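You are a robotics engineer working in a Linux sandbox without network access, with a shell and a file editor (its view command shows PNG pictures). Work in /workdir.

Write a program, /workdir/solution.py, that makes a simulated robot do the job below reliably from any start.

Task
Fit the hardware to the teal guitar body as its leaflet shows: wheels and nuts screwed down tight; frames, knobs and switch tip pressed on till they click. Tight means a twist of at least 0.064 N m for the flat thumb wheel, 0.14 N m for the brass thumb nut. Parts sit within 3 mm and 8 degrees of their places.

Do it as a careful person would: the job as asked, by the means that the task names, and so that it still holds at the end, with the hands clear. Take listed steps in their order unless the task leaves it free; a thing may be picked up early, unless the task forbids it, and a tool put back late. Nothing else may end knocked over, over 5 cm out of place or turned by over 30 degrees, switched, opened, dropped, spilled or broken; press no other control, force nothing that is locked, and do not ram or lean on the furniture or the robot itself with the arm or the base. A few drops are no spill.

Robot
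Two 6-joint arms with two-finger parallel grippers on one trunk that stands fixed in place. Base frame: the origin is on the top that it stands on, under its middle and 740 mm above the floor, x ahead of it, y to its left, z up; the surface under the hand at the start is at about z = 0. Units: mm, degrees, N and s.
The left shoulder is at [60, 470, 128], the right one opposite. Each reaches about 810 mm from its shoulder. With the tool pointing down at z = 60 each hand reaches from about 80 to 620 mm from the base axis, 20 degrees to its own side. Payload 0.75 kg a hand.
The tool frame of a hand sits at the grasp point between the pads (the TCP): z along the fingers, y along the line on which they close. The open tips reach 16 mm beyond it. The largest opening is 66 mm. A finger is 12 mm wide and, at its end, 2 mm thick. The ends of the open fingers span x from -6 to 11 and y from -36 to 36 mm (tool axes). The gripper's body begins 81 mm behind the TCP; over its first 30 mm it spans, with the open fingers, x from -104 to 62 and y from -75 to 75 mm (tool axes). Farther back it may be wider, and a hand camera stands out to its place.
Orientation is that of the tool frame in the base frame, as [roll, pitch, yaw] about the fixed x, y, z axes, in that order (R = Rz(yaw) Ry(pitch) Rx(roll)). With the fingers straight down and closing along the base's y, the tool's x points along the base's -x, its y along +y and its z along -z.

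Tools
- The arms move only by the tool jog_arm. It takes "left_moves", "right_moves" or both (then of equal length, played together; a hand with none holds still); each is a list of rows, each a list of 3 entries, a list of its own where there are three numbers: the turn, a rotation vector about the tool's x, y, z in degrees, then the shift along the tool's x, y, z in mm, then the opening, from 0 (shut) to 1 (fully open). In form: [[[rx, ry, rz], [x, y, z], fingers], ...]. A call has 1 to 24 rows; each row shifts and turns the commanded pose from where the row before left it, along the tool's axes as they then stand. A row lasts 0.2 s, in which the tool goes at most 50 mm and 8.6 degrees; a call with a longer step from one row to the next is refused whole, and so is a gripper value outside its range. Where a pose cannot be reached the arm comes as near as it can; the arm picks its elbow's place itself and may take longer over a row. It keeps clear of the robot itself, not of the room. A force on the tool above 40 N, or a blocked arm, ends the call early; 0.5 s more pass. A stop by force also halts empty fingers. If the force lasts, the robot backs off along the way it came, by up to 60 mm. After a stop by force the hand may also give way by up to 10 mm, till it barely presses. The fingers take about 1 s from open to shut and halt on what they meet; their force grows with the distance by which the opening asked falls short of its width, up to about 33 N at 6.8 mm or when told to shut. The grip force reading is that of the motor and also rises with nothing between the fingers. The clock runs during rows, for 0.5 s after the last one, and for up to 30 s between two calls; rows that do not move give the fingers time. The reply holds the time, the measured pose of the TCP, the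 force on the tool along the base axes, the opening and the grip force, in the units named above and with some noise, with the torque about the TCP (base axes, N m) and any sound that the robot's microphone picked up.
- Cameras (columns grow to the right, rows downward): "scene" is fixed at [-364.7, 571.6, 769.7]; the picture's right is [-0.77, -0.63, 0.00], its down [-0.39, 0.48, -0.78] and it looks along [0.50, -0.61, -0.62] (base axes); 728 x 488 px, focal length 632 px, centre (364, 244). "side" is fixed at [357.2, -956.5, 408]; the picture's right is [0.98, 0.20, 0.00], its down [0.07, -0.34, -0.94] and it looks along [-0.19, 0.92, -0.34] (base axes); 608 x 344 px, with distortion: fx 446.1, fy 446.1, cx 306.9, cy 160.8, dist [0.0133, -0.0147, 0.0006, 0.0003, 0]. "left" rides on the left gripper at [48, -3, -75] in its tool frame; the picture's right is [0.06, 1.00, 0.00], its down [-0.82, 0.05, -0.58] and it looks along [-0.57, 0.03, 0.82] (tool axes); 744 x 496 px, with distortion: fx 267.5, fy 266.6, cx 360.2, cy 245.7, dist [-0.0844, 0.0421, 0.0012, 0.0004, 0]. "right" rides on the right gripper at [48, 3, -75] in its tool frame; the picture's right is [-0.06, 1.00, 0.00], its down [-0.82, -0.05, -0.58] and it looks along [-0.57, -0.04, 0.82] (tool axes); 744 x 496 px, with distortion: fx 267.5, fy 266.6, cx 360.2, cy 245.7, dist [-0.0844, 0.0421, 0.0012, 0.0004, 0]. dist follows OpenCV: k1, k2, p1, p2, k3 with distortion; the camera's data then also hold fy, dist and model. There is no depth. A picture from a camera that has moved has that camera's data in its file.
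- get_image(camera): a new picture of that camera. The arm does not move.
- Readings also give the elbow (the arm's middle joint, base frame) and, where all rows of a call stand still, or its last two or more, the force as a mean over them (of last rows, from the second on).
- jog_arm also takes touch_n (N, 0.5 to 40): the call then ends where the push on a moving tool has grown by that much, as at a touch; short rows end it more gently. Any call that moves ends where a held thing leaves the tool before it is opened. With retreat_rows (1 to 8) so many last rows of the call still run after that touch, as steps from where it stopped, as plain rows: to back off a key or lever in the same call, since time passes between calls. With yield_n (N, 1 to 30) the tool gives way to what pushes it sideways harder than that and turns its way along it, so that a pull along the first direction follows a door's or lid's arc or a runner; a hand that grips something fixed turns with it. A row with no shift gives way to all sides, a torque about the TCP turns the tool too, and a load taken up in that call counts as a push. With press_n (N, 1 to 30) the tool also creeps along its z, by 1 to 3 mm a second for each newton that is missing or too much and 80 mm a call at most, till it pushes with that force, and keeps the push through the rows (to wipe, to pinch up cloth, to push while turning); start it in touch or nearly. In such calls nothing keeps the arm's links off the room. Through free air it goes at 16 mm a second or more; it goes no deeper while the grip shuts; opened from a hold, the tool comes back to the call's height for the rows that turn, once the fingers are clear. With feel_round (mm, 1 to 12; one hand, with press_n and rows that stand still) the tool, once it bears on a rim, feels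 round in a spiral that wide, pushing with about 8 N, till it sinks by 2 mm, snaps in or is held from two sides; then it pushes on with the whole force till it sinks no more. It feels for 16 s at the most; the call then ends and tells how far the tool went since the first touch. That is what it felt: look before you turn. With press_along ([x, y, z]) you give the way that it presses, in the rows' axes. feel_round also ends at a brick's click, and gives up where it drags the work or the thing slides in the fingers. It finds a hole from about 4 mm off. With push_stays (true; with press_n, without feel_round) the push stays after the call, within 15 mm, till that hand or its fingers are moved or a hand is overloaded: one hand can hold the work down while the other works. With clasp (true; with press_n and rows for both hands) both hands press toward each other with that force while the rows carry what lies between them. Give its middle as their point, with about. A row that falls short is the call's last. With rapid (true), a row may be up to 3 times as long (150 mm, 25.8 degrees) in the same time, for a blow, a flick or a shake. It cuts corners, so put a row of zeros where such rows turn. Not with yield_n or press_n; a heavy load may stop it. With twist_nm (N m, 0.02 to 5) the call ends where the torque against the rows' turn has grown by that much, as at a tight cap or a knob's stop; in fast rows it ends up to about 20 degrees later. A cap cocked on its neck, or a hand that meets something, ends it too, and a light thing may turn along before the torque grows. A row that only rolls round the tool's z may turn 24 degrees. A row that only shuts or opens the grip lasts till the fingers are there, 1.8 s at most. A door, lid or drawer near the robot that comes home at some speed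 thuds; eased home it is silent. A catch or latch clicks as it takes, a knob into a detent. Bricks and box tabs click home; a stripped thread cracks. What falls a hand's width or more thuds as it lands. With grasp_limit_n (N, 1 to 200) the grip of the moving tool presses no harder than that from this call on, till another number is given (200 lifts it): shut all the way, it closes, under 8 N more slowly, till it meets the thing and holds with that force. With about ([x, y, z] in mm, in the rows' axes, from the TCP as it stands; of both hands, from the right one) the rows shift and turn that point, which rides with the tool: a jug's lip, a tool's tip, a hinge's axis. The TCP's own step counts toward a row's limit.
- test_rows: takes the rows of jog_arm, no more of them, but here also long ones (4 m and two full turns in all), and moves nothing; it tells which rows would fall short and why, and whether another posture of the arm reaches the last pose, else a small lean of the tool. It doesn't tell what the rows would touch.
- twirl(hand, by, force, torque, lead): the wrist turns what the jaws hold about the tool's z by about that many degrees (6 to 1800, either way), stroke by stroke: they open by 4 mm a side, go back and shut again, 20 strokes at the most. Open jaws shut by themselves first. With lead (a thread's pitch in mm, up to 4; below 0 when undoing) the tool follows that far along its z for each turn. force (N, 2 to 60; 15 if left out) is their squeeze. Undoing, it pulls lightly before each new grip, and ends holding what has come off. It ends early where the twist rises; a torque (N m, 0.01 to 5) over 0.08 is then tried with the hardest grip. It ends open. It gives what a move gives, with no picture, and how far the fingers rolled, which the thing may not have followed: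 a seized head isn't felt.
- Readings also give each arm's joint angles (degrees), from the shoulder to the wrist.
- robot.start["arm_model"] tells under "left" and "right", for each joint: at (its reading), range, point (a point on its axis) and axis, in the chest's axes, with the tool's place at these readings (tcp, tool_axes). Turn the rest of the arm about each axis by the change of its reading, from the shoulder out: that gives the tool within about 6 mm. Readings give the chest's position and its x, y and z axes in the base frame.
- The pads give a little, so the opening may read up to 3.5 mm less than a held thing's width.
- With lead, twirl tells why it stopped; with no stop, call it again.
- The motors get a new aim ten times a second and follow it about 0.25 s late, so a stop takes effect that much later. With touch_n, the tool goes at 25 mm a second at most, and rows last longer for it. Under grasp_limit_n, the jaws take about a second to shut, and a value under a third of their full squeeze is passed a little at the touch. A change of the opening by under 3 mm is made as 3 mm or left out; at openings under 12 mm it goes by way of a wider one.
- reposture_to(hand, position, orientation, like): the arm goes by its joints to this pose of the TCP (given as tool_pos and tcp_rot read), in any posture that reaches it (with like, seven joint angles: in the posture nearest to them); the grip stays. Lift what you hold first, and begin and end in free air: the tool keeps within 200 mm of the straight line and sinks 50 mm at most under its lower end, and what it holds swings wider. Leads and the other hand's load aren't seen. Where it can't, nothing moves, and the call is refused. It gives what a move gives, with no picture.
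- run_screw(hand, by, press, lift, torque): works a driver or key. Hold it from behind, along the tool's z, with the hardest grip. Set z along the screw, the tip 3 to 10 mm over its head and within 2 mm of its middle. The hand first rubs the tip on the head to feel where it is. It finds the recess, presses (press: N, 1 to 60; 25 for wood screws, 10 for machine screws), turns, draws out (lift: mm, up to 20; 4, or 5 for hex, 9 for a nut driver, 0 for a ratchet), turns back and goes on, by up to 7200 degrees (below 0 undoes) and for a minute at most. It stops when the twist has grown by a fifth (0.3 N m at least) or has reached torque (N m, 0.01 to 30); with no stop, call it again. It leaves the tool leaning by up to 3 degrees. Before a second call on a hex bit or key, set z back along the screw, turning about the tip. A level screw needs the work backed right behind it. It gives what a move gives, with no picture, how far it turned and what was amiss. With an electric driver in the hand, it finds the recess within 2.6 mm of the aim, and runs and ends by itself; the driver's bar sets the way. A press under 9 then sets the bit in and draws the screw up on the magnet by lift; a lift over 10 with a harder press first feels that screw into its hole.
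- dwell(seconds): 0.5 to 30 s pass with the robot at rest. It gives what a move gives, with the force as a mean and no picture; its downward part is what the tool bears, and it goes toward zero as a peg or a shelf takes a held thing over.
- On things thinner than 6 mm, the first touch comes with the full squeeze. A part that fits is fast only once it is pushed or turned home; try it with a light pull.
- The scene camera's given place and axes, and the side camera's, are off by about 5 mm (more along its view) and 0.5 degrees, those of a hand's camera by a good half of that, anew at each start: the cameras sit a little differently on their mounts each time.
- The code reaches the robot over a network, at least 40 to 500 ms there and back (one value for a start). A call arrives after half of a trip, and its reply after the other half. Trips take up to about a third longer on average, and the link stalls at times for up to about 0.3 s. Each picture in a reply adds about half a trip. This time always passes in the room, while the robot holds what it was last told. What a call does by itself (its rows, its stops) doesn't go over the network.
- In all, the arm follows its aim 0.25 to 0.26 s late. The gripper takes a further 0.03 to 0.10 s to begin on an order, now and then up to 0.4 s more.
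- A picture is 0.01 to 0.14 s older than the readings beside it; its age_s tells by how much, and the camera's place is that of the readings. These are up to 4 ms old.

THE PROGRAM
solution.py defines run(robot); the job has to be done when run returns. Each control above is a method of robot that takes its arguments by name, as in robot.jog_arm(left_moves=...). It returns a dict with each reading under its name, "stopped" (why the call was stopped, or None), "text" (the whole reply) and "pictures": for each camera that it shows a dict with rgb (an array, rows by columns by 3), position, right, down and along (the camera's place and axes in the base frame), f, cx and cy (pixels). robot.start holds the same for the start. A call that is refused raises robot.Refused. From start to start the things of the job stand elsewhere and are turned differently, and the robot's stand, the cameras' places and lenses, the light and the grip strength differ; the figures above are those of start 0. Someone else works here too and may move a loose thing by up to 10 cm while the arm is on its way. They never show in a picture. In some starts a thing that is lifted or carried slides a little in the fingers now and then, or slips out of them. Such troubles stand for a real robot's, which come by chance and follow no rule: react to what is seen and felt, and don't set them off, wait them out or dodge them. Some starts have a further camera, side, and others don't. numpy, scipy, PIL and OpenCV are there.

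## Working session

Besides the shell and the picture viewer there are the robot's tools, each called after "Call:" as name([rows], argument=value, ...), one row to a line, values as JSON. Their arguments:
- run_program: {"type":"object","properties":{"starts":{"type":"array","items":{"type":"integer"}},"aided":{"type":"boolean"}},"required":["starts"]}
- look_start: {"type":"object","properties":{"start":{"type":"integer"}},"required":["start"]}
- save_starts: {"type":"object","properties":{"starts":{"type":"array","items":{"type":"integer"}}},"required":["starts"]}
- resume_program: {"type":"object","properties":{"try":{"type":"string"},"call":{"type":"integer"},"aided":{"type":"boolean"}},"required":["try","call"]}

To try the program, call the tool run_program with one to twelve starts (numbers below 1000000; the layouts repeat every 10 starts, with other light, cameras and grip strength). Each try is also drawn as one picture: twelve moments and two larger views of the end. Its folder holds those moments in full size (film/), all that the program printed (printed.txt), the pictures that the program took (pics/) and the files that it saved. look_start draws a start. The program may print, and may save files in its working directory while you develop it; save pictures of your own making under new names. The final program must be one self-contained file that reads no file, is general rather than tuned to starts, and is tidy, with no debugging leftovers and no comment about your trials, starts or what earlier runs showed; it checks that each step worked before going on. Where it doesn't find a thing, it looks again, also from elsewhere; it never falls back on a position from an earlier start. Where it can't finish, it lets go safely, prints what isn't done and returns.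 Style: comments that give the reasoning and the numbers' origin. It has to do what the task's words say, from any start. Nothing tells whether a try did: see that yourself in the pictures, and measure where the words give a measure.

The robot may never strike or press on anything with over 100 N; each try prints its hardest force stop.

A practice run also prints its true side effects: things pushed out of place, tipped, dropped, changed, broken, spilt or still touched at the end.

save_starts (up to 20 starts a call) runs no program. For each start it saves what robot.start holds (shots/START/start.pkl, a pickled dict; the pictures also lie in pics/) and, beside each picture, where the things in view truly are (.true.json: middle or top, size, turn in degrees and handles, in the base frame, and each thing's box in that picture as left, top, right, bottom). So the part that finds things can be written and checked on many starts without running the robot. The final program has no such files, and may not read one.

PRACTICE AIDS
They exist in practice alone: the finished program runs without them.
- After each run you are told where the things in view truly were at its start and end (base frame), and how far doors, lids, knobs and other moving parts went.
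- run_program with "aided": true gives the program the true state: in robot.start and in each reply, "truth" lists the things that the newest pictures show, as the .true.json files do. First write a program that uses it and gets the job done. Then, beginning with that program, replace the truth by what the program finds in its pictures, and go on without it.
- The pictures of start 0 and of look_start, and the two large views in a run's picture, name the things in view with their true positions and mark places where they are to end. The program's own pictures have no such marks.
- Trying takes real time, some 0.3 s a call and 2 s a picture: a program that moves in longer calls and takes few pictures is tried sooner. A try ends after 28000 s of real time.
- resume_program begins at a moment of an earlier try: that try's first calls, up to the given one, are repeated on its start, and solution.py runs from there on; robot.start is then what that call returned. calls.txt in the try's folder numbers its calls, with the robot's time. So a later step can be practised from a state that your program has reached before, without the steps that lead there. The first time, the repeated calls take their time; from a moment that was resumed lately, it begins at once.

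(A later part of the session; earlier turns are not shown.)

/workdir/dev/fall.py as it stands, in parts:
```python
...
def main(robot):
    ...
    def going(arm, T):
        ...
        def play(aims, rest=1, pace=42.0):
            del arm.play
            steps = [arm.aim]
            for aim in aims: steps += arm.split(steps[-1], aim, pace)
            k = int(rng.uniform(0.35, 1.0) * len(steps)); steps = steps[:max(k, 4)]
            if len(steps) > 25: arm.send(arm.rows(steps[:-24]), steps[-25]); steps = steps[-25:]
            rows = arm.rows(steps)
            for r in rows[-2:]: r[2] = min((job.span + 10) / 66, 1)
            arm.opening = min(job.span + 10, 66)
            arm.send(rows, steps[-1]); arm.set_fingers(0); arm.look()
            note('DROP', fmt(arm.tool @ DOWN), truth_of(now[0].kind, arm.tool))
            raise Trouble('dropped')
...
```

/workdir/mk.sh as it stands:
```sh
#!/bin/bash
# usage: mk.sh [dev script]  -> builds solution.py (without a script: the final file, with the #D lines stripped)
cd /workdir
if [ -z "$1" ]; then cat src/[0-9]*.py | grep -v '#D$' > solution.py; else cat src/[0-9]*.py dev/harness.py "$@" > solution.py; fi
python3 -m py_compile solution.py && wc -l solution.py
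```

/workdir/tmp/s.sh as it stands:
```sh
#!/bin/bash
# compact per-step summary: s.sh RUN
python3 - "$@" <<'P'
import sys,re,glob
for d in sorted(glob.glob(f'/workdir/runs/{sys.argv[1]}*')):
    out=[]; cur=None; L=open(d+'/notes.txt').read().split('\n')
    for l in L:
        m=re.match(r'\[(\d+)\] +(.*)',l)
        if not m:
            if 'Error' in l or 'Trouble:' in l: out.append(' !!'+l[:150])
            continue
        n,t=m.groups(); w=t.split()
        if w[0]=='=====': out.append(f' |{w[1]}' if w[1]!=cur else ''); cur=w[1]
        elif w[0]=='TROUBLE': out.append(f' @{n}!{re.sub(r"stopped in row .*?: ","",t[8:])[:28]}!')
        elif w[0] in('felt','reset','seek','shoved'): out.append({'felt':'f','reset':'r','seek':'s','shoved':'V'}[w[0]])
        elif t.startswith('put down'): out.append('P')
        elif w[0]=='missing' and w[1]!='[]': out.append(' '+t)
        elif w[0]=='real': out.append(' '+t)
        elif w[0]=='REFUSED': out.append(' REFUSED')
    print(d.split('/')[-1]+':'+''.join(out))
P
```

Call:
run_program(starts=[204,207,210,213,215,217,218,219])

```text
start 204: the program ran to its end; ended at 1461 s after 1016 calls; force stops 0; side effects: none; picture: runs/043_start204/film.png
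truly, at the start (base frame, mm): silver pickup middle [112.0, 203.0, 17.0], turned 78.0 degrees; black pickup middle [263.0, 373.0, 17.0], turned -59.0 degrees; silver bridge middle [294.0, -290.0, 7.0], turned -63.0 degrees; black tailpiece middle [551.0, -361.0, 6.0], turned 5.0 degrees; black switch ring middle [479.0, 267.0, 16.0], turned -116.0 degrees; white pickguard middle [524.0, 362.0, 16.0], turned -116.0 degrees; cream pickup frame middle [354.0, 309.0, 5.0], turned 6.0 degrees; cream pickup frame middle [218.0, 280.0, 5.0], turned 65.0 degrees; flat thumb wheel middle [381.0, -333.0, 15.0], turned -91.0 degrees; brass thumb nut middle [206.0, -387.0, 6.0], turned 111.0 degrees; flat thumb wheel middle [436.0, -333.0, 15.0], turned -91.0 degrees; brass thumb nut middle [437.0, -433.0, 12.0], turned 139.0 degrees; gold guitar knob middle [118.0, -204.0, 8.0], turned 89.0 degrees; gold guitar knob middle [45.0, -307.0, 8.0], turned 28.0 degrees; black guitar knob middle [311.0, -416.0, 8.0], turned 12.0 degrees; black guitar knob middle [152.0, -317.0, 8.0], turned 23.0 degrees
truly, at the end (base frame, mm): silver pickup middle [338.0, 26.0, 41.0], turned -91.0 degrees; black pickup middle [337.0, -60.0, 41.0], turned 91.0 degrees; silver bridge middle [337.0, -107.0, 59.0], turned -91.0 degrees; black tailpiece middle [337.0, -155.0, 51.0], turned 89.0 degrees; black switch ring middle [429.0, 95.0, 44.0], turned 139.0 degrees; white pickguard middle [263.0, 41.0, 51.0], turned -92.0 degrees; cream pickup frame middle [338.0, -60.0, 47.0], turned -88.0 degrees; cream pickup frame middle [339.0, 26.0, 47.0], turned 89.0 degrees; flat thumb wheel middle [374.0, -107.0, 49.0], turned -67.0 degrees; brass thumb nut middle [377.0, -155.0, 63.0], turned 106.0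 degrees; flat thumb wheel middle [300.0, -106.0, 49.0], turned -52.0 degrees; brass thumb nut middle [295.0, -154.0, 63.0], turned 119.0 degrees; gold guitar knob middle [248.0, -49.0, 52.0], turned 164.0 degrees; gold guitar knob middle [227.0, -95.0, 52.0], turned 74.0 degrees; black guitar knob middle [229.0, -144.0, 52.0], turned 55.0 degrees; black guitar knob middle [253.0, -189.0, 52.0], turned 101.0 degrees

start 207: the program ran to its end; ended at 1928 s after 1121 calls; force stops 0; side effects: none; picture: runs/043_start207/film.png
truly, at the start (base frame, mm): silver pickup middle [244.0, 285.0, 17.0], turned -107.0 degrees; black pickup middle [29.0, 142.0, 17.0], turned -146.0 degrees; silver bridge middle [254.0, -284.0, 7.0], turned -100.0 degrees; black tailpiece middle [256.0, -332.0, 6.0], turned -89.0 degrees; black switch ring middle [454.0, 262.0, 16.0], turned -96.0 degrees; white pickguard middle [463.0, 366.0, 16.0], turned -96.0 degrees; cream pickup frame middle [352.0, 229.0, 5.0], turned -86.0 degrees; cream pickup frame middle [336.0, 322.0, 5.0], turned -174.0 degrees; flat thumb wheel middle [377.0, -333.0, 15.0], turned -80.0 degrees; brass thumb nut middle [72.0, -223.0, 6.0], turned 127.0 degrees; flat thumb wheel middle [431.0, -324.0, 15.0], turned -80.0 degrees; brass thumb nut middle [423.0, -447.0, 12.0], turned -120.0 degrees; gold guitar knob middle [546.0, -351.0, 8.0], turned -14.0 degrees; gold guitar knob middle [268.0, -444.0, 8.0], turned -33.0 degrees; black guitar knob middle [151.0, -120.0, 8.0], turned 11.0 degrees; black guitar knob middle [188.0, -380.0, 8.0], turned -100.0 degrees
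truly, at the end (base frame, mm): silver pickup middle [339.0, 28.0, 41.0], turned -90.0 degrees; black pickup middle [339.0, -58.0, 41.0], turned 91.0 degrees; silver bridge middle [339.0, -105.0, 59.0], turned -90.0 degrees; black tailpiece middle [339.0, -153.0, 51.0], turned -90.0 degrees; black switch ring middle [430.0, 98.0, 44.0], turned -66.0 degrees; white pickguard middle [264.0, 42.0, 51.0], turned -90.0 degrees; cream pickup frame middle [340.0, 28.0, 47.0], turned -90.0 degrees; cream pickup frame middle [340.0, -58.0, 47.0], turned 92.0 degrees; flat thumb wheel middle [377.0, -104.0, 49.0], turned -68.0 degrees; brass thumb nut middle [381.0, -152.0, 63.0], turned 171.0 degrees; flat thumb wheel middle [303.0, -104.0, 49.0], turned -53.0 degrees; brass thumb nut middle [299.0, -152.0, 63.0], turned -69.0 degrees; gold guitar knob middle [230.0, -94.0, 52.0], turned 167.0 degrees; gold guitar knob middle [250.0, -48.0, 52.0], turned 58.0 degrees; black guitar knob middle [233.0, -143.0, 52.0], turned 70.0 degrees; black guitar knob middle [257.0, -188.0, 52.0], turned -19.0 degrees

start 210: the program ran to its end; ended at 1532 s after 1158 calls; force stops 0; side effects: none; picture: runs/043_start210/film.png
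truly, at the start (base frame, mm): silver pickup middle [85.0, 195.0, 17.0], turned 68.0 degrees; black pickup middle [299.0, 231.0, 17.0], turned -29.0 degrees; silver bridge middle [535.0, -346.0, 7.0], turned 93.0 degrees; black tailpiece middle [77.0, -309.0, 6.0], turned -106.0 degrees; black switch ring middle [432.0, 236.0, 16.0], turned -91.0 degrees; white pickguard middle [432.0, 341.0, 16.0], turned -91.0 degrees; cream pickup frame middle [195.0, 278.0, 5.0], turned -61.0 degrees; cream pickup frame middle [315.0, 328.0, 5.0], turned -68.0 degrees; flat thumb wheel middle [363.0, -298.0, 15.0], turned -94.0 degrees; brass thumb nut middle [266.0, -422.0, 6.0], turned -98.0 degrees; flat thumb wheel middle [418.0, -302.0, 15.0], turned -94.0 degrees; brass thumb nut middle [332.0, -426.0, 12.0], turned 137.0 degrees; gold guitar knob middle [191.0, -454.0, 8.0], turned -104.0 degrees; gold guitar knob middle [245.0, -258.0, 8.0], turned -179.0 degrees; black guitar knob middle [138.0, -103.0, 8.0], turned 57.0 degrees; black guitar knob middle [520.0, -270.0, 8.0], turned 73.0 degrees
truly, at the end (base frame, mm): silver pickup middle [339.0, 28.0, 41.0], turned 90.0 degrees; black pickup middle [339.0, -58.0, 41.0], turned 91.0 degrees; silver bridge middle [339.0, -105.0, 59.0], turned 90.0 degrees; black tailpiece middle [339.0, -153.0, 51.0], turned -90.0 degrees; black switch ring middle [430.0, 97.0, 44.0], turned -46.0 degrees; white pickguard middle [264.0, 43.0, 51.0], turned -91.0 degrees; cream pickup frame middle [339.0, -58.0, 47.0], turned 92.0 degrees; cream pickup frame middle [340.0, 28.0, 47.0], turned -90.0 degrees; flat thumb wheel middle [376.0, -104.0, 49.0], turned -77.0 degrees; brass thumb nut middle [380.0, -152.0, 63.0], turned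 -87.0 degrees; flat thumb wheel middle [302.0, -104.0, 49.0], turned -62.0 degrees; brass thumb nut middle [298.0, -152.0, 63.0], turned 156.0 degrees; gold guitar knob middle [229.0, -94.0, 52.0], turned -46.0 degrees; gold guitar knob middle [249.0, -48.0, 52.0], turned -149.0 degrees; black guitar knob middle [256.0, -188.0, 52.0], turned 147.0 degrees; black guitar knob middle [232.0, -143.0, 52.0], turned 135.0 degrees

start 213: the program ran to its end; ended at 1614 s after 1194 calls; force stops 0; side effects: none; picture: runs/043_start213/film.png
truly, at the start (base frame, mm): silver pickup middle [136.0, 221.0, 17.0], turned -84.0 degrees; black pickup middle [259.0, 302.0, 17.0], turned -7.0 degrees; silver bridge middle [537.0, -322.0, 7.0], turned -69.0 degrees; black tailpiece middle [242.0, -353.0, 6.0], turned -96.0 degrees; black switch ring middle [434.0, 235.0, 16.0], turned -93.0 degrees; white pickguard middle [438.0, 340.0, 16.0], turned -93.0 degrees; cream pickup frame middle [345.0, 242.0, 5.0], turned -91.0 degrees; cream pickup frame middle [566.0, 279.0, 5.0], turned 84.0 degrees; flat thumb wheel middle [365.0, -305.0, 15.0], turned -90.0 degrees; brass thumb nut middle [283.0, -399.0, 6.0], turned 103.0 degrees; flat thumb wheel middle [420.0, -305.0, 15.0], turned -90.0 degrees; brass thumb nut middle [231.0, -453.0, 6.0], turned 74.0 degrees; gold guitar knob middle [133.0, -142.0, 8.0], turned 61.0 degrees; gold guitar knob middle [291.0, -302.0, 8.0], turned -88.0 degrees; black guitar knob middle [9.0, -281.0, 8.0], turned -73.0 degrees; black guitar knob middle [36.0, -175.0, 8.0], turned -143.0 degrees
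truly, at the end (base frame, mm): silver pickup middle [341.0, 28.0, 41.0], turned -90.0 degrees; black pickup middle [340.0, -58.0, 41.0], turned -89.0 degrees; silver bridge middle [339.0, -104.0, 59.0], turned -91.0 degrees; black tailpiece middle [340.0, -153.0, 51.0], turned -90.0 degrees; black switch ring middle [430.0, 98.0, 44.0], turned -48.0 degrees; white pickguard middle [265.0, 42.0, 51.0], turned -91.0 degrees; cream pickup frame middle [340.0, -58.0, 47.0], turned 92.0 degrees; cream pickup frame middle [340.0, 28.0, 47.0], turned 90.0 degrees; flat thumb wheel middle [377.0, -104.0, 49.0], turned -69.0 degrees; brass thumb nut middle [299.0, -152.0, 63.0], turned 129.0 degrees; flat thumb wheel middle [303.0, -104.0, 49.0], turned -51.0 degrees; brass thumb nut middle [381.0, -152.0, 63.0], turned 95.0 degrees; gold guitar knob middle [230.0, -94.0, 52.0], turned 150.0 degrees; gold guitar knob middle [250.0, -48.0, 52.0], turned -73.0 degrees; black guitar knob middle [257.0, -188.0, 52.0], turned -54.0 degrees; black guitar knob middle [233.0, -143.0, 52.0], turned -69.0 degrees

start 215: the program ran to its end; ended at 1915 s after 1293 calls; force stops 0; side effects: none; picture: runs/043_start215/film.png
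truly, at the start (base frame, mm): silver pickup middle [330.0, 239.0, 17.0], turned -125.0 degrees; black pickup middle [317.0, 393.0, 17.0], turned -52.0 degrees; silver bridge middle [131.0, -138.0, 7.0], turned 157.0 degrees; black tailpiece middle [515.0, -398.0, 6.0], turned 144.0 degrees; black switch ring middle [438.0, 228.0, 16.0], turned -88.0 degrees; white pickguard middle [433.0, 333.0, 16.0], turned -88.0 degrees; cream pickup frame middle [585.0, 360.0, 5.0], turned -134.0 degrees; cream pickup frame middle [147.0, 273.0, 5.0], turned 6.0 degrees; flat thumb wheel middle [365.0, -305.0, 15.0], turned -90.0 degrees; brass thumb nut middle [333.0, -442.0, 10.0], turned 66.0 degrees; flat thumb wheel middle [420.0, -305.0, 15.0], turned -90.0 degrees; brass thumb nut middle [523.0, -179.0, 6.0], turned -91.0 degrees; gold guitar knob middle [221.0, -373.0, 8.0], turned 99.0 degrees; gold guitar knob middle [154.0, -292.0, 8.0], turned 107.0 degrees; black guitar knob middle [213.0, -268.0, 8.0], turned -172.0 degrees; black guitar knob middle [261.0, -317.0, 8.0], turned 140.0 degrees
truly, at the end (base frame, mm): silver pickup middle [337.0, 24.0, 41.0], turned -91.0 degrees; black pickup middle [335.0, -62.0, 41.0], turned 90.0 degrees; silver bridge middle [333.0, -109.0, 59.0], turned 89.0 degrees; black tailpiece middle [332.0, -157.0, 51.0], turned 89.0 degrees; black switch ring middle [429.0, 92.0, 44.0], turned -34.0 degrees; white pickguard middle [263.0, 39.0, 51.0], turned -91.0 degrees; cream pickup frame middle [335.0, -62.0, 47.0], turned -90.0 degrees; cream pickup frame middle [337.0, 24.0, 47.0], turned 88.0 degrees; flat thumb wheel middle [371.0, -109.0, 49.0], turned -71.0 degrees; brass thumb nut middle [292.0, -155.0, 63.0], turned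 56.0 degrees; flat thumb wheel middle [297.0, -107.0, 49.0], turned -51.0 degrees; brass thumb nut middle [374.0, -157.0, 63.0], turned -130.0 degrees; gold guitar knob middle [224.0, -95.0, 52.0], turned 128.0 degrees; gold guitar knob middle [246.0, -50.0, 52.0], turned 105.0 degrees; black guitar knob middle [226.0, -145.0, 52.0], turned -159.0 degrees; black guitar knob middle [249.0, -190.0, 52.0], turned -177.0 degrees

start 217: the program ran to its end; ended at 1553 s after 1107 calls; force stops 0; side effects: none; picture: runs/043_start217/film.png
truly, at the start (base frame, mm): silver pickup middle [244.0, 285.0, 17.0], turned -107.0 degrees; black pickup middle [29.0, 142.0, 17.0], turned -146.0 degrees; silver bridge middle [254.0, -284.0, 7.0], turned -100.0 degrees; black tailpiece middle [256.0, -332.0, 6.0], turned -89.0 degrees; black switch ring middle [454.0, 262.0, 16.0], turned -96.0 degrees; white pickguard middle [463.0, 366.0, 16.0], turned -96.0 degrees; cream pickup frame middle [352.0, 229.0, 5.0], turned -86.0 degrees; cream pickup frame middle [336.0, 322.0, 5.0], turned -174.0 degrees; flat thumb wheel middle [377.0, -333.0, 15.0], turned -80.0 degrees; brass thumb nut middle [72.0, -223.0, 6.0], turned 127.0 degrees; flat thumb wheel middle [431.0, -324.0, 15.0], turned -80.0 degrees; brass thumb nut middle [423.0, -447.0, 12.0], turned -120.0 degrees; gold guitar knob middle [546.0, -351.0, 8.0], turned -14.0 degrees; gold guitar knob middle [268.0, -444.0, 8.0], turned -33.0 degrees; black guitar knob middle [151.0, -120.0, 8.0], turned 11.0 degrees; black guitar knob middle [188.0, -380.0, 8.0], turned -100.0 degrees
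truly, at the end (base frame, mm): silver pickup middle [340.0, 27.0, 41.0], turned -90.0 degrees; black pickup middle [339.0, -59.0, 41.0], turned 91.0 degrees; silver bridge middle [339.0, -106.0, 59.0], turned -90.0 degrees; black tailpiece middle [339.0, -154.0, 51.0], turned -90.0 degrees; black switch ring middle [429.0, 97.0, 44.0], turned -52.0 degrees; white pickguard middle [263.0, 41.0, 51.0], turned -90.0 degrees; cream pickup frame middle [339.0, 27.0, 47.0], turned -90.0 degrees; cream pickup frame middle [339.0, -59.0, 47.0], turned 92.0 degrees; flat thumb wheel middle [302.0, -105.0, 49.0], turned -53.0 degrees; brass thumb nut middle [380.0, -153.0, 63.0], turned -176.0 degrees; flat thumb wheel middle [376.0, -105.0, 49.0], turned -68.0 degrees; brass thumb nut middle [298.0, -153.0, 63.0], turned -70.0 degrees; gold guitar knob middle [249.0, -49.0, 52.0], turned 76.0 degrees; gold guitar knob middle [229.0, -95.0, 52.0], turned 57.0 degrees; black guitar knob middle [232.0, -144.0, 52.0], turned 87.0 degrees; black guitar knob middle [256.0, -189.0, 52.0], turned -69.0 degrees

start 218: the program ran to its end; ended at 1552 s after 1106 calls; force stops 0; side effects: none; picture: runs/043_start218/film.png
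truly, at the start (base frame, mm): silver pickup middle [96.0, 89.0, 17.0], turned -127.0 degrees; black pickup middle [95.0, 297.0, 17.0], turned -166.0 degrees; silver bridge middle [249.0, -443.0, 7.0], turned 172.0 degrees; black tailpiece middle [247.0, -293.0, 6.0], turned 143.0 degrees; black switch ring middle [516.0, 269.0, 16.0], turned -63.0 degrees; white pickguard middle [467.0, 361.0, 16.0], turned -63.0 degrees; cream pickup frame middle [262.0, 274.0, 5.0], turned -91.0 degrees; cream pickup frame middle [375.0, 327.0, 5.0], turned 6.0 degrees; flat thumb wheel middle [332.0, -317.0, 15.0], turned -87.0 degrees; brass thumb nut middle [519.0, -317.0, 6.0], turned 167.0 degrees; flat thumb wheel middle [387.0, -314.0, 15.0], turned -87.0 degrees; brass thumb nut middle [384.0, -447.0, 12.0], turned -165.0 degrees; gold guitar knob middle [27.0, -160.0, 8.0], turned 134.0 degrees; gold guitar knob middle [124.0, -153.0, 8.0], turned -51.0 degrees; black guitar knob middle [172.0, -267.0, 8.0], turned -52.0 degrees; black guitar knob middle [63.0, -291.0, 8.0], turned 115.0 degrees
truly, at the end (base frame, mm): silver pickup middle [340.0, 28.0, 41.0], turned 90.0 degrees; black pickup middle [339.0, -58.0, 41.0], turned 91.0 degrees; silver bridge middle [340.0, -104.0, 59.0], turned 90.0 degrees; black tailpiece middle [339.0, -153.0, 51.0], turned 90.0 degrees; black switch ring middle [430.0, 98.0, 44.0], turned 131.0 degrees; white pickguard middle [264.0, 43.0, 51.0], turned -91.0 degrees; cream pickup frame middle [340.0, 28.0, 47.0], turned -90.0 degrees; cream pickup frame middle [340.0, -58.0, 47.0], turned -89.0 degrees; flat thumb wheel middle [303.0, -104.0, 49.0], turned -51.0 degrees; brass thumb nut middle [299.0, -152.0, 63.0], turned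 -160.0 degrees; flat thumb wheel middle [377.0, -104.0, 49.0], turned -67.0 degrees; brass thumb nut middle [381.0, -152.0, 63.0], turned -154.0 degrees; gold guitar knob middle [230.0, -94.0, 52.0], turned -122.0 degrees; gold guitar knob middle [250.0, -48.0, 52.0], turned 53.0 degrees; black guitar knob middle [233.0, -143.0, 52.0], turned -53.0 degrees; black guitar knob middle [257.0, -188.0, 52.0], turned 173.0 degrees

start 219: the program ran to its end; ended at 1712 s after 1066 calls; force stops 0; side effects: none; picture: runs/043_start219/film.png
truly, at the start (base frame, mm): silver pickup middle [64.0, 274.0, 17.0], turned 21.0 degrees; black pickup middle [87.0, 90.0, 17.0], turned -35.0 degrees; silver bridge middle [501.0, -380.0, 7.0], turned 24.0 degrees; black tailpiece middle [116.0, -132.0, 6.0], turned 70.0 degrees; black switch ring middle [504.0, 258.0, 16.0], turned -111.0 degrees; white pickguard middle [540.0, 356.0, 16.0], turned -111.0 degrees; cream pickup frame middle [289.0, 255.0, 5.0], turned 94.0 degrees; cream pickup frame middle [240.0, 384.0, 5.0], turned 112.0 degrees; flat thumb wheel middle [334.0, -330.0, 15.0], turned -93.0 degrees; brass thumb nut middle [319.0, -426.0, 12.0], turned 142.0 degrees; flat thumb wheel middle [389.0, -333.0, 15.0], turned -93.0 degrees; brass thumb nut middle [387.0, -266.0, 6.0], turned -103.0 degrees; gold guitar knob middle [257.0, -292.0, 8.0], turned -178.0 degrees; gold guitar knob middle [303.0, -266.0, 8.0], turned -24.0 degrees; black guitar knob middle [478.0, -459.0, 8.0], turned -63.0 degrees; black guitar knob middle [140.0, -280.0, 8.0], turned -59.0 degrees
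truly, at the end (base frame, mm): silver pickup middle [337.0, 25.0, 41.0], turned 88.0 degrees; black pickup middle [336.0, -61.0, 41.0], turned 90.0 degrees; silver bridge middle [335.0, -108.0, 59.0], turned 89.0 degrees; black tailpiece middle [333.0, -155.0, 51.0], turned 88.0 degrees; black switch ring middle [429.0, 93.0, 44.0], turned 156.0 degrees; white pickguard middle [263.0, 41.0, 51.0], turned -92.0 degrees; cream pickup frame middle [338.0, 25.0, 47.0], turned 88.0 degrees; cream pickup frame middle [336.0, -61.0, 47.0], turned -89.0 degrees; flat thumb wheel middle [298.0, -106.0, 49.0], turned -43.0 degrees; brass thumb nut middle [375.0, -156.0, 63.0], turned -145.0 degrees; flat thumb wheel middle [372.0, -108.0, 49.0], turned -68.0 degrees; brass thumb nut middle [293.0, -154.0, 63.0], turned -148.0 degrees; gold guitar knob middle [246.0, -49.0, 52.0], turned -150.0 degrees; gold guitar knob middle [225.0, -95.0, 52.0], turned -29.0 degrees; black guitar knob middle [227.0, -144.0, 52.0], turned -5.0 degrees; black guitar knob middle [250.0, -189.0, 52.0], turned -89.0 degrees
```

```bash
cd /workdir; bash tmp/s.sh 043 | cut -c1-500; for r in runs/043*; do echo -n "$(grep -c . $r/printed.txt) $(awk '/===== 12/,/===== 13/' $r/notes.txt | grep -o "snap" | tail -1) "; done
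```

```text
043_start204: |0f |1 |2 |3 |4 |5 |6 |7 |8 |9 |10 |11f |12PPf |13 |14sf |15 |16 real 1151 cpu 83
043_start207: |0 |1Vs |2 |3 |4 |5 |6 |7 |8 |9P |10f |11 |12PPP |13 |14rf |15sf |16 real 1410 cpu 106
043_start210: |0sP |1f |2 |3 |4 |5 |6Vs @533!the held thing left the tool!s |7 |8 |9f |10f |11 |12PPP |13 |14f |15 |16f real 1229 cpu 116
043_start213: |0 |1 |2 |3s |4 |5 |6 |7 |8 |9 |10 |11f |12sVssPPPf |13Pf |14P |15 |16 real 1253 cpu 122
043_start215: |0 |1 |2 |3 |4f |5 |6 |7sVs |8P |9Pf |10f |11f |12PPP @1003!it has slid off its place!P @1023!it has turned in the fingers!sPPP |13f |14f |15 |16f real 1569 cpu 132
043_start217: |0 |1Vs |2 |3 |4 |5 |6 |7 |8 |9P |10 |11 |12sPPP |13 |14 |15 |16 real 1167 cpu 106
043_start218: |0P |1Vs @250!it did not go onto its place! |2 |3 |4 |5 |6 |7f |8 |9 |10f |11 |12PPP |13 |14 |15f |16P real 1205 cpu 107
043_start219: |0Vs |1 |2 |3 |4 |5 |6 |7 |8 |9 |10 |11 |12r @814!the arm cannot get there!sVsPPf |13 |14 |15 |16 real 1330 cpu 96
0 snap 0 snap 0 snap 0 snap 0 snap 0 snap 0 snap 0 snap 
```

```bash
cd /workdir && cp -r src old/src_043 && sed -i 's/^WHICH = .*/WHICH = range(4, 17); STOP = False/; s/rng.uniform(0.35, 1.0)/rng.uniform(0.1, 0.7)/' dev/fall.py && ./mk.sh dev/fall.py
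```

```text
2754 solution.py
```

Call:
run_program(starts=[221,222,223,224,226,227,228,229], aided=true)

```text
start 221: the program ran to its end; ended at 2417 s after 1810 calls; force stops 0; side effects: none; picture: runs/044_start221/film.png
truly, at the start (base frame, mm): silver pickup middle [317.0, 229.0, 17.0], turned -28.0 degrees; black pickup middle [203.0, 268.0, 17.0], turned -9.0 degrees; silver bridge middle [135.0, -21.0, 7.0], turned 168.0 degrees; black tailpiece middle [255.0, -274.0, 6.0], turned -74.0 degrees; black switch ring middle [450.0, 240.0, 16.0], turned -90.0 degrees; white pickguard middle [449.0, 345.0, 16.0], turned -90.0 degrees; cream pickup frame middle [558.0, 315.0, 5.0], turned 170.0 degrees; cream pickup frame middle [294.0, 336.0, 5.0], turned -142.0 degrees; flat thumb wheel middle [355.0, -311.0, 15.0], turned -92.0 degrees; brass thumb nut middle [544.0, -247.0, 6.0], turned -36.0 degrees; flat thumb wheel middle [410.0, -313.0, 15.0], turned -92.0 degrees; brass thumb nut middle [72.0, -254.0, 6.0], turned 99.0 degrees; gold guitar knob middle [604.0, -350.0, 8.0], turned -155.0 degrees; gold guitar knob middle [47.0, -192.0, 8.0], turned -124.0 degrees; black guitar knob middle [133.0, -267.0, 8.0], turned -155.0 degrees; black guitar knob middle [521.0, -364.0, 8.0], turned -93.0 degrees
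truly, at the end (base frame, mm): silver pickup middle [338.0, 25.0, 41.0], turned 90.0 degrees; black pickup middle [337.0, -61.0, 41.0], turned 91.0 degrees; silver bridge middle [111.0, -161.0, 7.0], turned 5.0 degrees; black tailpiece middle [336.0, -156.0, 51.0], turned 89.0 degrees; black switch ring middle [428.0, 94.0, 44.0], turned 80.0 degrees; white pickguard middle [262.0, 39.0, 51.0], turned -91.0 degrees; cream pickup frame middle [337.0, -61.0, 47.0], turned -89.0 degrees; cream pickup frame middle [338.0, 25.0, 47.0], turned -91.0 degrees; flat thumb wheel middle [365.0, -299.0, 9.0], turned -82.0 degrees; brass thumb nut middle [378.0, -156.0, 63.0], turned -15.0 degrees; flat thumb wheel middle [300.0, -107.0, 49.0], turned -52.0 degrees; brass thumb nut middle [296.0, -155.0, 63.0], turned 37.0 degrees; gold guitar knob middle [227.0, -97.0, 52.0], turned -40.0 degrees; gold guitar knob middle [248.0, -51.0, 52.0], turned -49.0 degrees; black guitar knob middle [253.0, -191.0, 52.0], turned 144.0 degrees; black guitar knob middle [230.0, -146.0, 52.0], turned -24.0 degrees
failed 5 it lies where no hand can take it
failed 7 dropped

start 222: the program ran to its end; ended at 3285 s after 2316 calls; force stops 0; side effects: none; picture: runs/044_start222/film.png
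truly, at the start (base frame, mm): silver pickup middle [120.0, 267.0, 17.0], turned -97.0 degrees; black pickup middle [390.0, 264.0, 17.0], turned 2.0 degrees; silver bridge middle [71.0, -316.0, 7.0], turned -71.0 degrees; black tailpiece middle [250.0, -329.0, 6.0], turned -86.0 degrees; black switch ring middle [496.0, 251.0, 16.0], turned -88.0 degrees; white pickguard middle [489.0, 356.0, 16.0], turned -88.0 degrees; cream pickup frame middle [109.0, -3.0, 5.0], turned -113.0 degrees; cream pickup frame middle [276.0, 237.0, 5.0], turned -67.0 degrees; flat thumb wheel middle [365.0, -305.0, 15.0], turned -90.0 degrees; brass thumb nut middle [328.0, -373.0, 6.0], turned 16.0 degrees; flat thumb wheel middle [420.0, -305.0, 15.0], turned -90.0 degrees; brass thumb nut middle [180.0, -263.0, 6.0], turned -74.0 degrees; gold guitar knob middle [521.0, -454.0, 8.0], turned 127.0 degrees; gold guitar knob middle [136.0, -186.0, 8.0], turned -154.0 degrees; black guitar knob middle [545.0, -348.0, 8.0], turned 35.0 degrees; black guitar knob middle [183.0, -383.0, 8.0], turned 148.0 degrees
truly, at the end (base frame, mm): silver pickup middle [339.0, 29.0, 41.0], turned -90.0 degrees; black pickup middle [339.0, -58.0, 41.0], turned -89.0 degrees; silver bridge middle [340.0, -104.0, 57.0], turned -89.0 degrees; black tailpiece middle [339.0, -152.0, 51.0], turned -90.0 degrees; black switch ring middle [208.0, 362.0, 2.0], turned -143.0 degrees; white pickguard middle [263.0, 43.0, 51.0], turned -90.0 degrees; cream pickup frame middle [340.0, -58.0, 47.0], turned -89.0 degrees; cream pickup frame middle [340.0, 28.0, 47.0], turned -90.0 degrees; flat thumb wheel middle [374.0, -275.0, 9.0], turned 14.0 degrees; brass thumb nut middle [381.0, -152.0, 63.0], turned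 18.0 degrees; flat thumb wheel middle [303.0, -104.0, 49.0], turned -53.0 degrees; brass thumb nut middle [299.0, -152.0, 63.0], turned -92.0 degrees; gold guitar knob middle [511.0, -434.0, 8.0], turned -23.0 degrees; gold guitar knob middle [135.0, -186.0, 8.0], turned -157.0 degrees; black guitar knob middle [532.0, -400.0, 12.0], turned -101.0 degrees; black guitar knob middle [233.0, -143.0, 52.0], turned -155.0 degrees
failed 5 it is nowhere to be seen
failed 10 the grip does not suit the place
failed 14 it is nowhere to be seen
failed 15 the grip does not suit the place
failed 16 the grip does not suit the place

start 223: the program ran to its end; ended at 2744 s after 1906 calls; force stops 0; side effects: none; picture: runs/044_start223/film.png
truly, at the start (base frame, mm): silver pickup middle [136.0, 221.0, 17.0], turned -84.0 degrees; black pickup middle [259.0, 302.0, 17.0], turned -7.0 degrees; silver bridge middle [537.0, -322.0, 7.0], turned -69.0 degrees; black tailpiece middle [242.0, -353.0, 6.0], turned -96.0 degrees; black switch ring middle [434.0, 235.0, 16.0], turned -93.0 degrees; white pickguard middle [438.0, 340.0, 16.0], turned -93.0 degrees; cream pickup frame middle [345.0, 242.0, 5.0], turned -91.0 degrees; cream pickup frame middle [566.0, 279.0, 5.0], turned 84.0 degrees; flat thumb wheel middle [365.0, -305.0, 15.0], turned -90.0 degrees; brass thumb nut middle [283.0, -399.0, 6.0], turned 103.0 degrees; flat thumb wheel middle [420.0, -305.0, 15.0], turned -90.0 degrees; brass thumb nut middle [231.0, -453.0, 6.0], turned 74.0 degrees; gold guitar knob middle [133.0, -142.0, 8.0], turned 61.0 degrees; gold guitar knob middle [291.0, -302.0, 8.0], turned -88.0 degrees; black guitar knob middle [9.0, -281.0, 8.0], turned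 -73.0 degrees; black guitar knob middle [36.0, -175.0, 8.0], turned -143.0 degrees
truly, at the end (base frame, mm): silver pickup middle [338.0, 26.0, 41.0], turned -91.0 degrees; black pickup middle [337.0, -60.0, 41.0], turned -91.0 degrees; silver bridge middle [337.0, -106.0, 59.0], turned 90.0 degrees; black tailpiece middle [335.0, -155.0, 51.0], turned -91.0 degrees; black switch ring middle [430.0, 94.0, 44.0], turned -51.0 degrees; white pickguard middle [263.0, 42.0, 51.0], turned -92.0 degrees; cream pickup frame middle [338.0, 26.0, 47.0], turned -91.0 degrees; cream pickup frame middle [337.0, -60.0, 47.0], turned 88.0 degrees; flat thumb wheel middle [299.0, -105.0, 49.0], turned -54.0 degrees; brass thumb nut middle [295.0, -153.0, 63.0], turned 153.0 degrees; flat thumb wheel middle [373.0, -106.0, 49.0], turned -159.0 degrees; brass thumb nut middle [377.0, -154.0, 63.0], turned 79.0 degrees; gold guitar knob middle [247.0, -48.0, 52.0], turned 149.0 degrees; gold guitar knob middle [227.0, -94.0, 52.0], turned -48.0 degrees; black guitar knob middle [84.0, -206.0, 8.0], turned -94.0 degrees; black guitar knob middle [252.0, -189.0, 52.0], turned 168.0 degrees
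failed 13 the grip does not suit the place

start 224: the program ran to its end; ended at 2652 s after 1773 calls; force stops 0; side effects: none; picture: runs/044_start224/film.png
truly, at the start (base frame, mm): silver pickup middle [112.0, 203.0, 17.0], turned 78.0 degrees; black pickup middle [263.0, 373.0, 17.0], turned -59.0 degrees; silver bridge middle [294.0, -290.0, 7.0], turned -63.0 degrees; black tailpiece middle [551.0, -361.0, 6.0], turned 5.0 degrees; black switch ring middle [479.0, 267.0, 16.0], turned -116.0 degrees; white pickguard middle [524.0, 362.0, 16.0], turned -116.0 degrees; cream pickup frame middle [354.0, 309.0, 5.0], turned 6.0 degrees; cream pickup frame middle [218.0, 280.0, 5.0], turned 65.0 degrees; flat thumb wheel middle [381.0, -333.0, 15.0], turned -91.0 degrees; brass thumb nut middle [206.0, -387.0, 6.0], turned 111.0 degrees; flat thumb wheel middle [436.0, -333.0, 15.0], turned -91.0 degrees; brass thumb nut middle [437.0, -433.0, 12.0], turned 139.0 degrees; gold guitar knob middle [118.0, -204.0, 8.0], turned 89.0 degrees; gold guitar knob middle [45.0, -307.0, 8.0], turned 28.0 degrees; black guitar knob middle [311.0, -416.0, 8.0], turned 12.0 degrees; black guitar knob middle [152.0, -317.0, 8.0], turned 23.0 degrees
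truly, at the end (base frame, mm): silver pickup middle [339.0, 27.0, 41.0], turned -90.0 degrees; black pickup middle [338.0, -59.0, 41.0], turned 91.0 degrees; silver bridge middle [327.0, -302.0, 7.0], turned -60.0 degrees; black tailpiece middle [338.0, -154.0, 51.0], turned -91.0 degrees; black switch ring middle [430.0, 96.0, 44.0], turned 67.0 degrees; white pickguard middle [264.0, 41.0, 51.0], turned -91.0 degrees; cream pickup frame middle [338.0, -59.0, 47.0], turned -88.0 degrees; cream pickup frame middle [339.0, 27.0, 47.0], turned 89.0 degrees; flat thumb wheel middle [301.0, -105.0, 49.0], turned -55.0 degrees; brass thumb nut middle [379.0, -154.0, 63.0], turned 95.0 degrees; flat thumb wheel middle [432.0, -335.0, 15.0], turned -93.0 degrees; brass thumb nut middle [297.0, -153.0, 63.0], turned 112.0 degrees; gold guitar knob middle [248.0, -49.0, 52.0], turned 179.0 degrees; gold guitar knob middle [228.0, -95.0, 52.0], turned 17.0 degrees; black guitar knob middle [231.0, -144.0, 52.0], turned 69.0 degrees; black guitar knob middle [254.0, -189.0, 52.0], turned 52.0 degrees
failed 5 it could not be got into a hand
failed 7 it did not go onto its place

start 226: the program ran to its end; ended at 4093 s after 3282 calls; force stops 4, the hardest at 43 N; side effects: none; picture: runs/044_start226/film.png
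truly, at the start (base frame, mm): silver pickup middle [227.0, 369.0, 17.0], turned 91.0 degrees; black pickup middle [566.0, 329.0, 17.0], turned 13.0 degrees; silver bridge middle [89.0, -123.0, 7.0], turned 156.0 degrees; black tailpiece middle [322.0, -268.0, 6.0], turned -101.0 degrees; black switch ring middle [367.0, 238.0, 16.0], turned -116.0 degrees; white pickguard middle [411.0, 333.0, 16.0], turned -116.0 degrees; cream pickup frame middle [113.0, 111.0, 5.0], turned -130.0 degrees; cream pickup frame middle [69.0, 235.0, 5.0], turned -50.0 degrees; flat thumb wheel middle [362.0, -347.0, 15.0], turned -82.0 degrees; brass thumb nut middle [516.0, -291.0, 6.0], turned -20.0 degrees; flat thumb wheel middle [416.0, -339.0, 15.0], turned -82.0 degrees; brass thumb nut middle [556.0, -419.0, 6.0], turned -85.0 degrees; gold guitar knob middle [155.0, -223.0, 8.0], turned -96.0 degrees; gold guitar knob middle [285.0, -445.0, 8.0], turned -165.0 degrees; black guitar knob middle [27.0, -316.0, 8.0], turned 139.0 degrees; black guitar knob middle [267.0, -354.0, 8.0], turned -40.0 degrees
truly, at the end (base frame, mm): silver pickup middle [389.0, 80.0, 41.0], turned 84.0 degrees; black pickup middle [379.0, -5.0, 41.0], turned 83.0 degrees; silver bridge middle [333.0, -293.0, 7.0], turned 120.0 degrees; black tailpiece middle [366.0, -99.0, 51.0], turned -97.0 degrees; black switch ring middle [486.0, 138.0, 44.0], turned -90.0 degrees; white pickguard middle [316.0, 104.0, 51.0], turned -97.0 degrees; cream pickup frame middle [522.0, -393.0, 26.0], turned 17.0 degrees; cream pickup frame middle [389.0, 80.0, 47.0], turned 85.0 degrees; flat thumb wheel middle [513.0, -356.0, 19.0], turned -102.0 degrees; brass thumb nut middle [326.0, -93.0, 63.0], turned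 -177.0 degrees; flat thumb wheel middle [565.0, -369.0, 28.0], turned -109.0 degrees; brass thumb nut middle [559.0, -421.0, 6.0], turned -84.0 degrees; gold guitar knob middle [290.0, 16.0, 52.0], turned -97.0 degrees; gold guitar knob middle [265.0, -27.0, 52.0], turned -96.0 degrees; black guitar knob middle [280.0, -124.0, 52.0], turned 30.0 degrees; black guitar knob middle [262.0, -76.0, 52.0], turned -13.0 degrees
failed 3 it lies where no hand can take it
failed 4 it is nowhere to be seen
failed 5 it is nowhere to be seen
failed 7 the grip does not suit the place
failed 9 it is nowhere to be seen
failed 12 stopped in row 3 (right hand): the force on the tool passed its limit at 40 N (the readings are from after the stop)

start 227: the program ran to its end; ended at 4023 s after 2464 calls; force stops 0; side effects: none; picture: runs/044_start227/film.png
truly, at the start (base frame, mm): silver pickup middle [244.0, 285.0, 17.0], turned -107.0 degrees; black pickup middle [29.0, 142.0, 17.0], turned -146.0 degrees; silver bridge middle [254.0, -284.0, 7.0], turned -100.0 degrees; black tailpiece middle [256.0, -332.0, 6.0], turned -89.0 degrees; black switch ring middle [453.0, 262.0, 16.0], turned -96.0 degrees; white pickguard middle [463.0, 366.0, 16.0], turned -96.0 degrees; cream pickup frame middle [352.0, 229.0, 5.0], turned -86.0 degrees; cream pickup frame middle [336.0, 323.0, 5.0], turned -174.0 degrees; flat thumb wheel middle [377.0, -333.0, 15.0], turned -80.0 degrees; brass thumb nut middle [72.0, -223.0, 6.0], turned 127.0 degrees; flat thumb wheel middle [432.0, -324.0, 15.0], turned -80.0 degrees; brass thumb nut middle [423.0, -446.0, 12.0], turned -120.0 degrees; gold guitar knob middle [546.0, -351.0, 8.0], turned -14.0 degrees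; gold guitar knob middle [268.0, -444.0, 8.0], turned -33.0 degrees; black guitar knob middle [151.0, -120.0, 8.0], turned 11.0 degrees; black guitar knob middle [189.0, -380.0, 8.0], turned -100.0 degrees
truly, at the end (base frame, mm): silver pickup middle [340.0, 28.0, 41.0], turned -90.0 degrees; black pickup middle [339.0, -58.0, 41.0], turned 91.0 degrees; silver bridge middle [262.0, -364.0, 7.0], turned 119.0 degrees; black tailpiece middle [339.0, -153.0, 51.0], turned -90.0 degrees; black switch ring middle [430.0, 97.0, 44.0], turned -69.0 degrees; white pickguard middle [264.0, 42.0, 51.0], turned -91.0 degrees; cream pickup frame middle [340.0, 28.0, 47.0], turned -90.0 degrees; cream pickup frame middle [339.0, -58.0, 47.0], turned 91.0 degrees; flat thumb wheel middle [376.0, -104.0, 49.0], turned -68.0 degrees; brass thumb nut middle [380.0, -152.0, 63.0], turned -127.0 degrees; flat thumb wheel middle [302.0, -104.0, 49.0], turned -53.0 degrees; brass thumb nut middle [298.0, -152.0, 63.0], turned -70.0 degrees; gold guitar knob middle [249.0, -48.0, 52.0], turned 44.0 degrees; gold guitar knob middle [229.0, -94.0, 52.0], turned -39.0 degrees; black guitar knob middle [232.0, -143.0, 52.0], turned 88.0 degrees; black guitar knob middle [256.0, -188.0, 52.0], turned -76.0 degrees
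failed 7 it did not go onto its place

start 228: the program ran to its end; ended at 2172 s after 1708 calls; force stops 0; side effects: none; picture: runs/044_start228/film.png
truly, at the start (base frame, mm): silver pickup middle [96.0, 89.0, 17.0], turned -127.0 degrees; black pickup middle [95.0, 297.0, 17.0], turned -166.0 degrees; silver bridge middle [249.0, -443.0, 7.0], turned 172.0 degrees; black tailpiece middle [247.0, -293.0, 6.0], turned 143.0 degrees; black switch ring middle [516.0, 269.0, 16.0], turned -63.0 degrees; white pickguard middle [467.0, 361.0, 16.0], turned -63.0 degrees; cream pickup frame middle [262.0, 274.0, 5.0], turned -91.0 degrees; cream pickup frame middle [375.0, 327.0, 5.0], turned 6.0 degrees; flat thumb wheel middle [332.0, -317.0, 15.0], turned -87.0 degrees; brass thumb nut middle [519.0, -317.0, 6.0], turned 167.0 degrees; flat thumb wheel middle [387.0, -314.0, 15.0], turned -87.0 degrees; brass thumb nut middle [384.0, -447.0, 12.0], turned -165.0 degrees; gold guitar knob middle [27.0, -160.0, 8.0], turned 134.0 degrees; gold guitar knob middle [124.0, -153.0, 8.0], turned -51.0 degrees; black guitar knob middle [172.0, -267.0, 8.0], turned -52.0 degrees; black guitar knob middle [63.0, -291.0, 8.0], turned 115.0 degrees
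truly, at the end (base frame, mm): silver pickup middle [340.0, 28.0, 41.0], turned 90.0 degrees; black pickup middle [339.0, -59.0, 41.0], turned 91.0 degrees; silver bridge middle [339.0, -104.0, 59.0], turned 89.0 degrees; black tailpiece middle [338.0, -153.0, 51.0], turned 90.0 degrees; black switch ring middle [430.0, 98.0, 44.0], turned -129.0 degrees; white pickguard middle [264.0, 42.0, 51.0], turned -91.0 degrees; cream pickup frame middle [340.0, 27.0, 47.0], turned -90.0 degrees; cream pickup frame middle [339.0, -59.0, 47.0], turned -88.0 degrees; flat thumb wheel middle [302.0, -104.0, 49.0], turned -53.0 degrees; brass thumb nut middle [297.0, -152.0, 63.0], turned 180.0 degrees; flat thumb wheel middle [376.0, -105.0, 49.0], turned -66.0 degrees; brass thumb nut middle [379.0, -153.0, 63.0], turned -145.0 degrees; gold guitar knob middle [249.0, -48.0, 52.0], turned -92.0 degrees; gold guitar knob middle [229.0, -94.0, 52.0], turned -135.0 degrees; black guitar knob middle [232.0, -143.0, 52.0], turned -47.0 degrees; black guitar knob middle [255.0, -188.0, 52.0], turned -175.0 degrees

start 229: the program ran to its end; ended at 2330 s after 1797 calls; force stops 0; side effects: none; picture: runs/044_start229/film.png
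truly, at the start (base frame, mm): silver pickup middle [64.0, 274.0, 17.0], turned 21.0 degrees; black pickup middle [87.0, 90.0, 17.0], turned -35.0 degrees; silver bridge middle [501.0, -380.0, 7.0], turned 24.0 degrees; black tailpiece middle [116.0, -132.0, 6.0], turned 70.0 degrees; black switch ring middle [504.0, 257.0, 16.0], turned -111.0 degrees; white pickguard middle [540.0, 356.0, 16.0], turned -111.0 degrees; cream pickup frame middle [289.0, 254.0, 5.0], turned 94.0 degrees; cream pickup frame middle [240.0, 384.0, 5.0], turned 112.0 degrees; flat thumb wheel middle [334.0, -330.0, 15.0], turned -94.0 degrees; brass thumb nut middle [319.0, -426.0, 12.0], turned 142.0 degrees; flat thumb wheel middle [388.0, -333.0, 15.0], turned -94.0 degrees; brass thumb nut middle [386.0, -266.0, 6.0], turned -103.0 degrees; gold guitar knob middle [257.0, -292.0, 8.0], turned -178.0 degrees; gold guitar knob middle [303.0, -266.0, 8.0], turned -24.0 degrees; black guitar knob middle [478.0, -459.0, 8.0], turned -63.0 degrees; black guitar knob middle [140.0, -280.0, 8.0], turned -59.0 degrees
truly, at the end (base frame, mm): silver pickup middle [340.0, 28.0, 41.0], turned 90.0 degrees; black pickup middle [339.0, -58.0, 41.0], turned 91.0 degrees; silver bridge middle [339.0, -104.0, 59.0], turned 90.0 degrees; black tailpiece middle [339.0, -152.0, 51.0], turned 89.0 degrees; black switch ring middle [429.0, 98.0, 44.0], turned 141.0 degrees; white pickguard middle [542.0, 268.0, 6.0], turned -111.0 degrees; cream pickup frame middle [340.0, 28.0, 47.0], turned 90.0 degrees; cream pickup frame middle [340.0, -58.0, 47.0], turned -87.0 degrees; flat thumb wheel middle [377.0, -104.0, 49.0], turned -124.0 degrees; brass thumb nut middle [381.0, -152.0, 63.0], turned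 -172.0 degrees; flat thumb wheel middle [303.0, -104.0, 49.0], turned -51.0 degrees; brass thumb nut middle [299.0, -152.0, 63.0], turned -106.0 degrees; gold guitar knob middle [250.0, -48.0, 52.0], turned -168.0 degrees; gold guitar knob middle [230.0, -94.0, 52.0], turned -45.0 degrees; black guitar knob middle [649.0, -720.0, 12.0], turned -168.0 degrees; black guitar knob middle [233.0, -143.0, 52.0], turned -58.0 degrees
failed 11 it lies where no hand can take it
failed 14 it is nowhere to be seen
```

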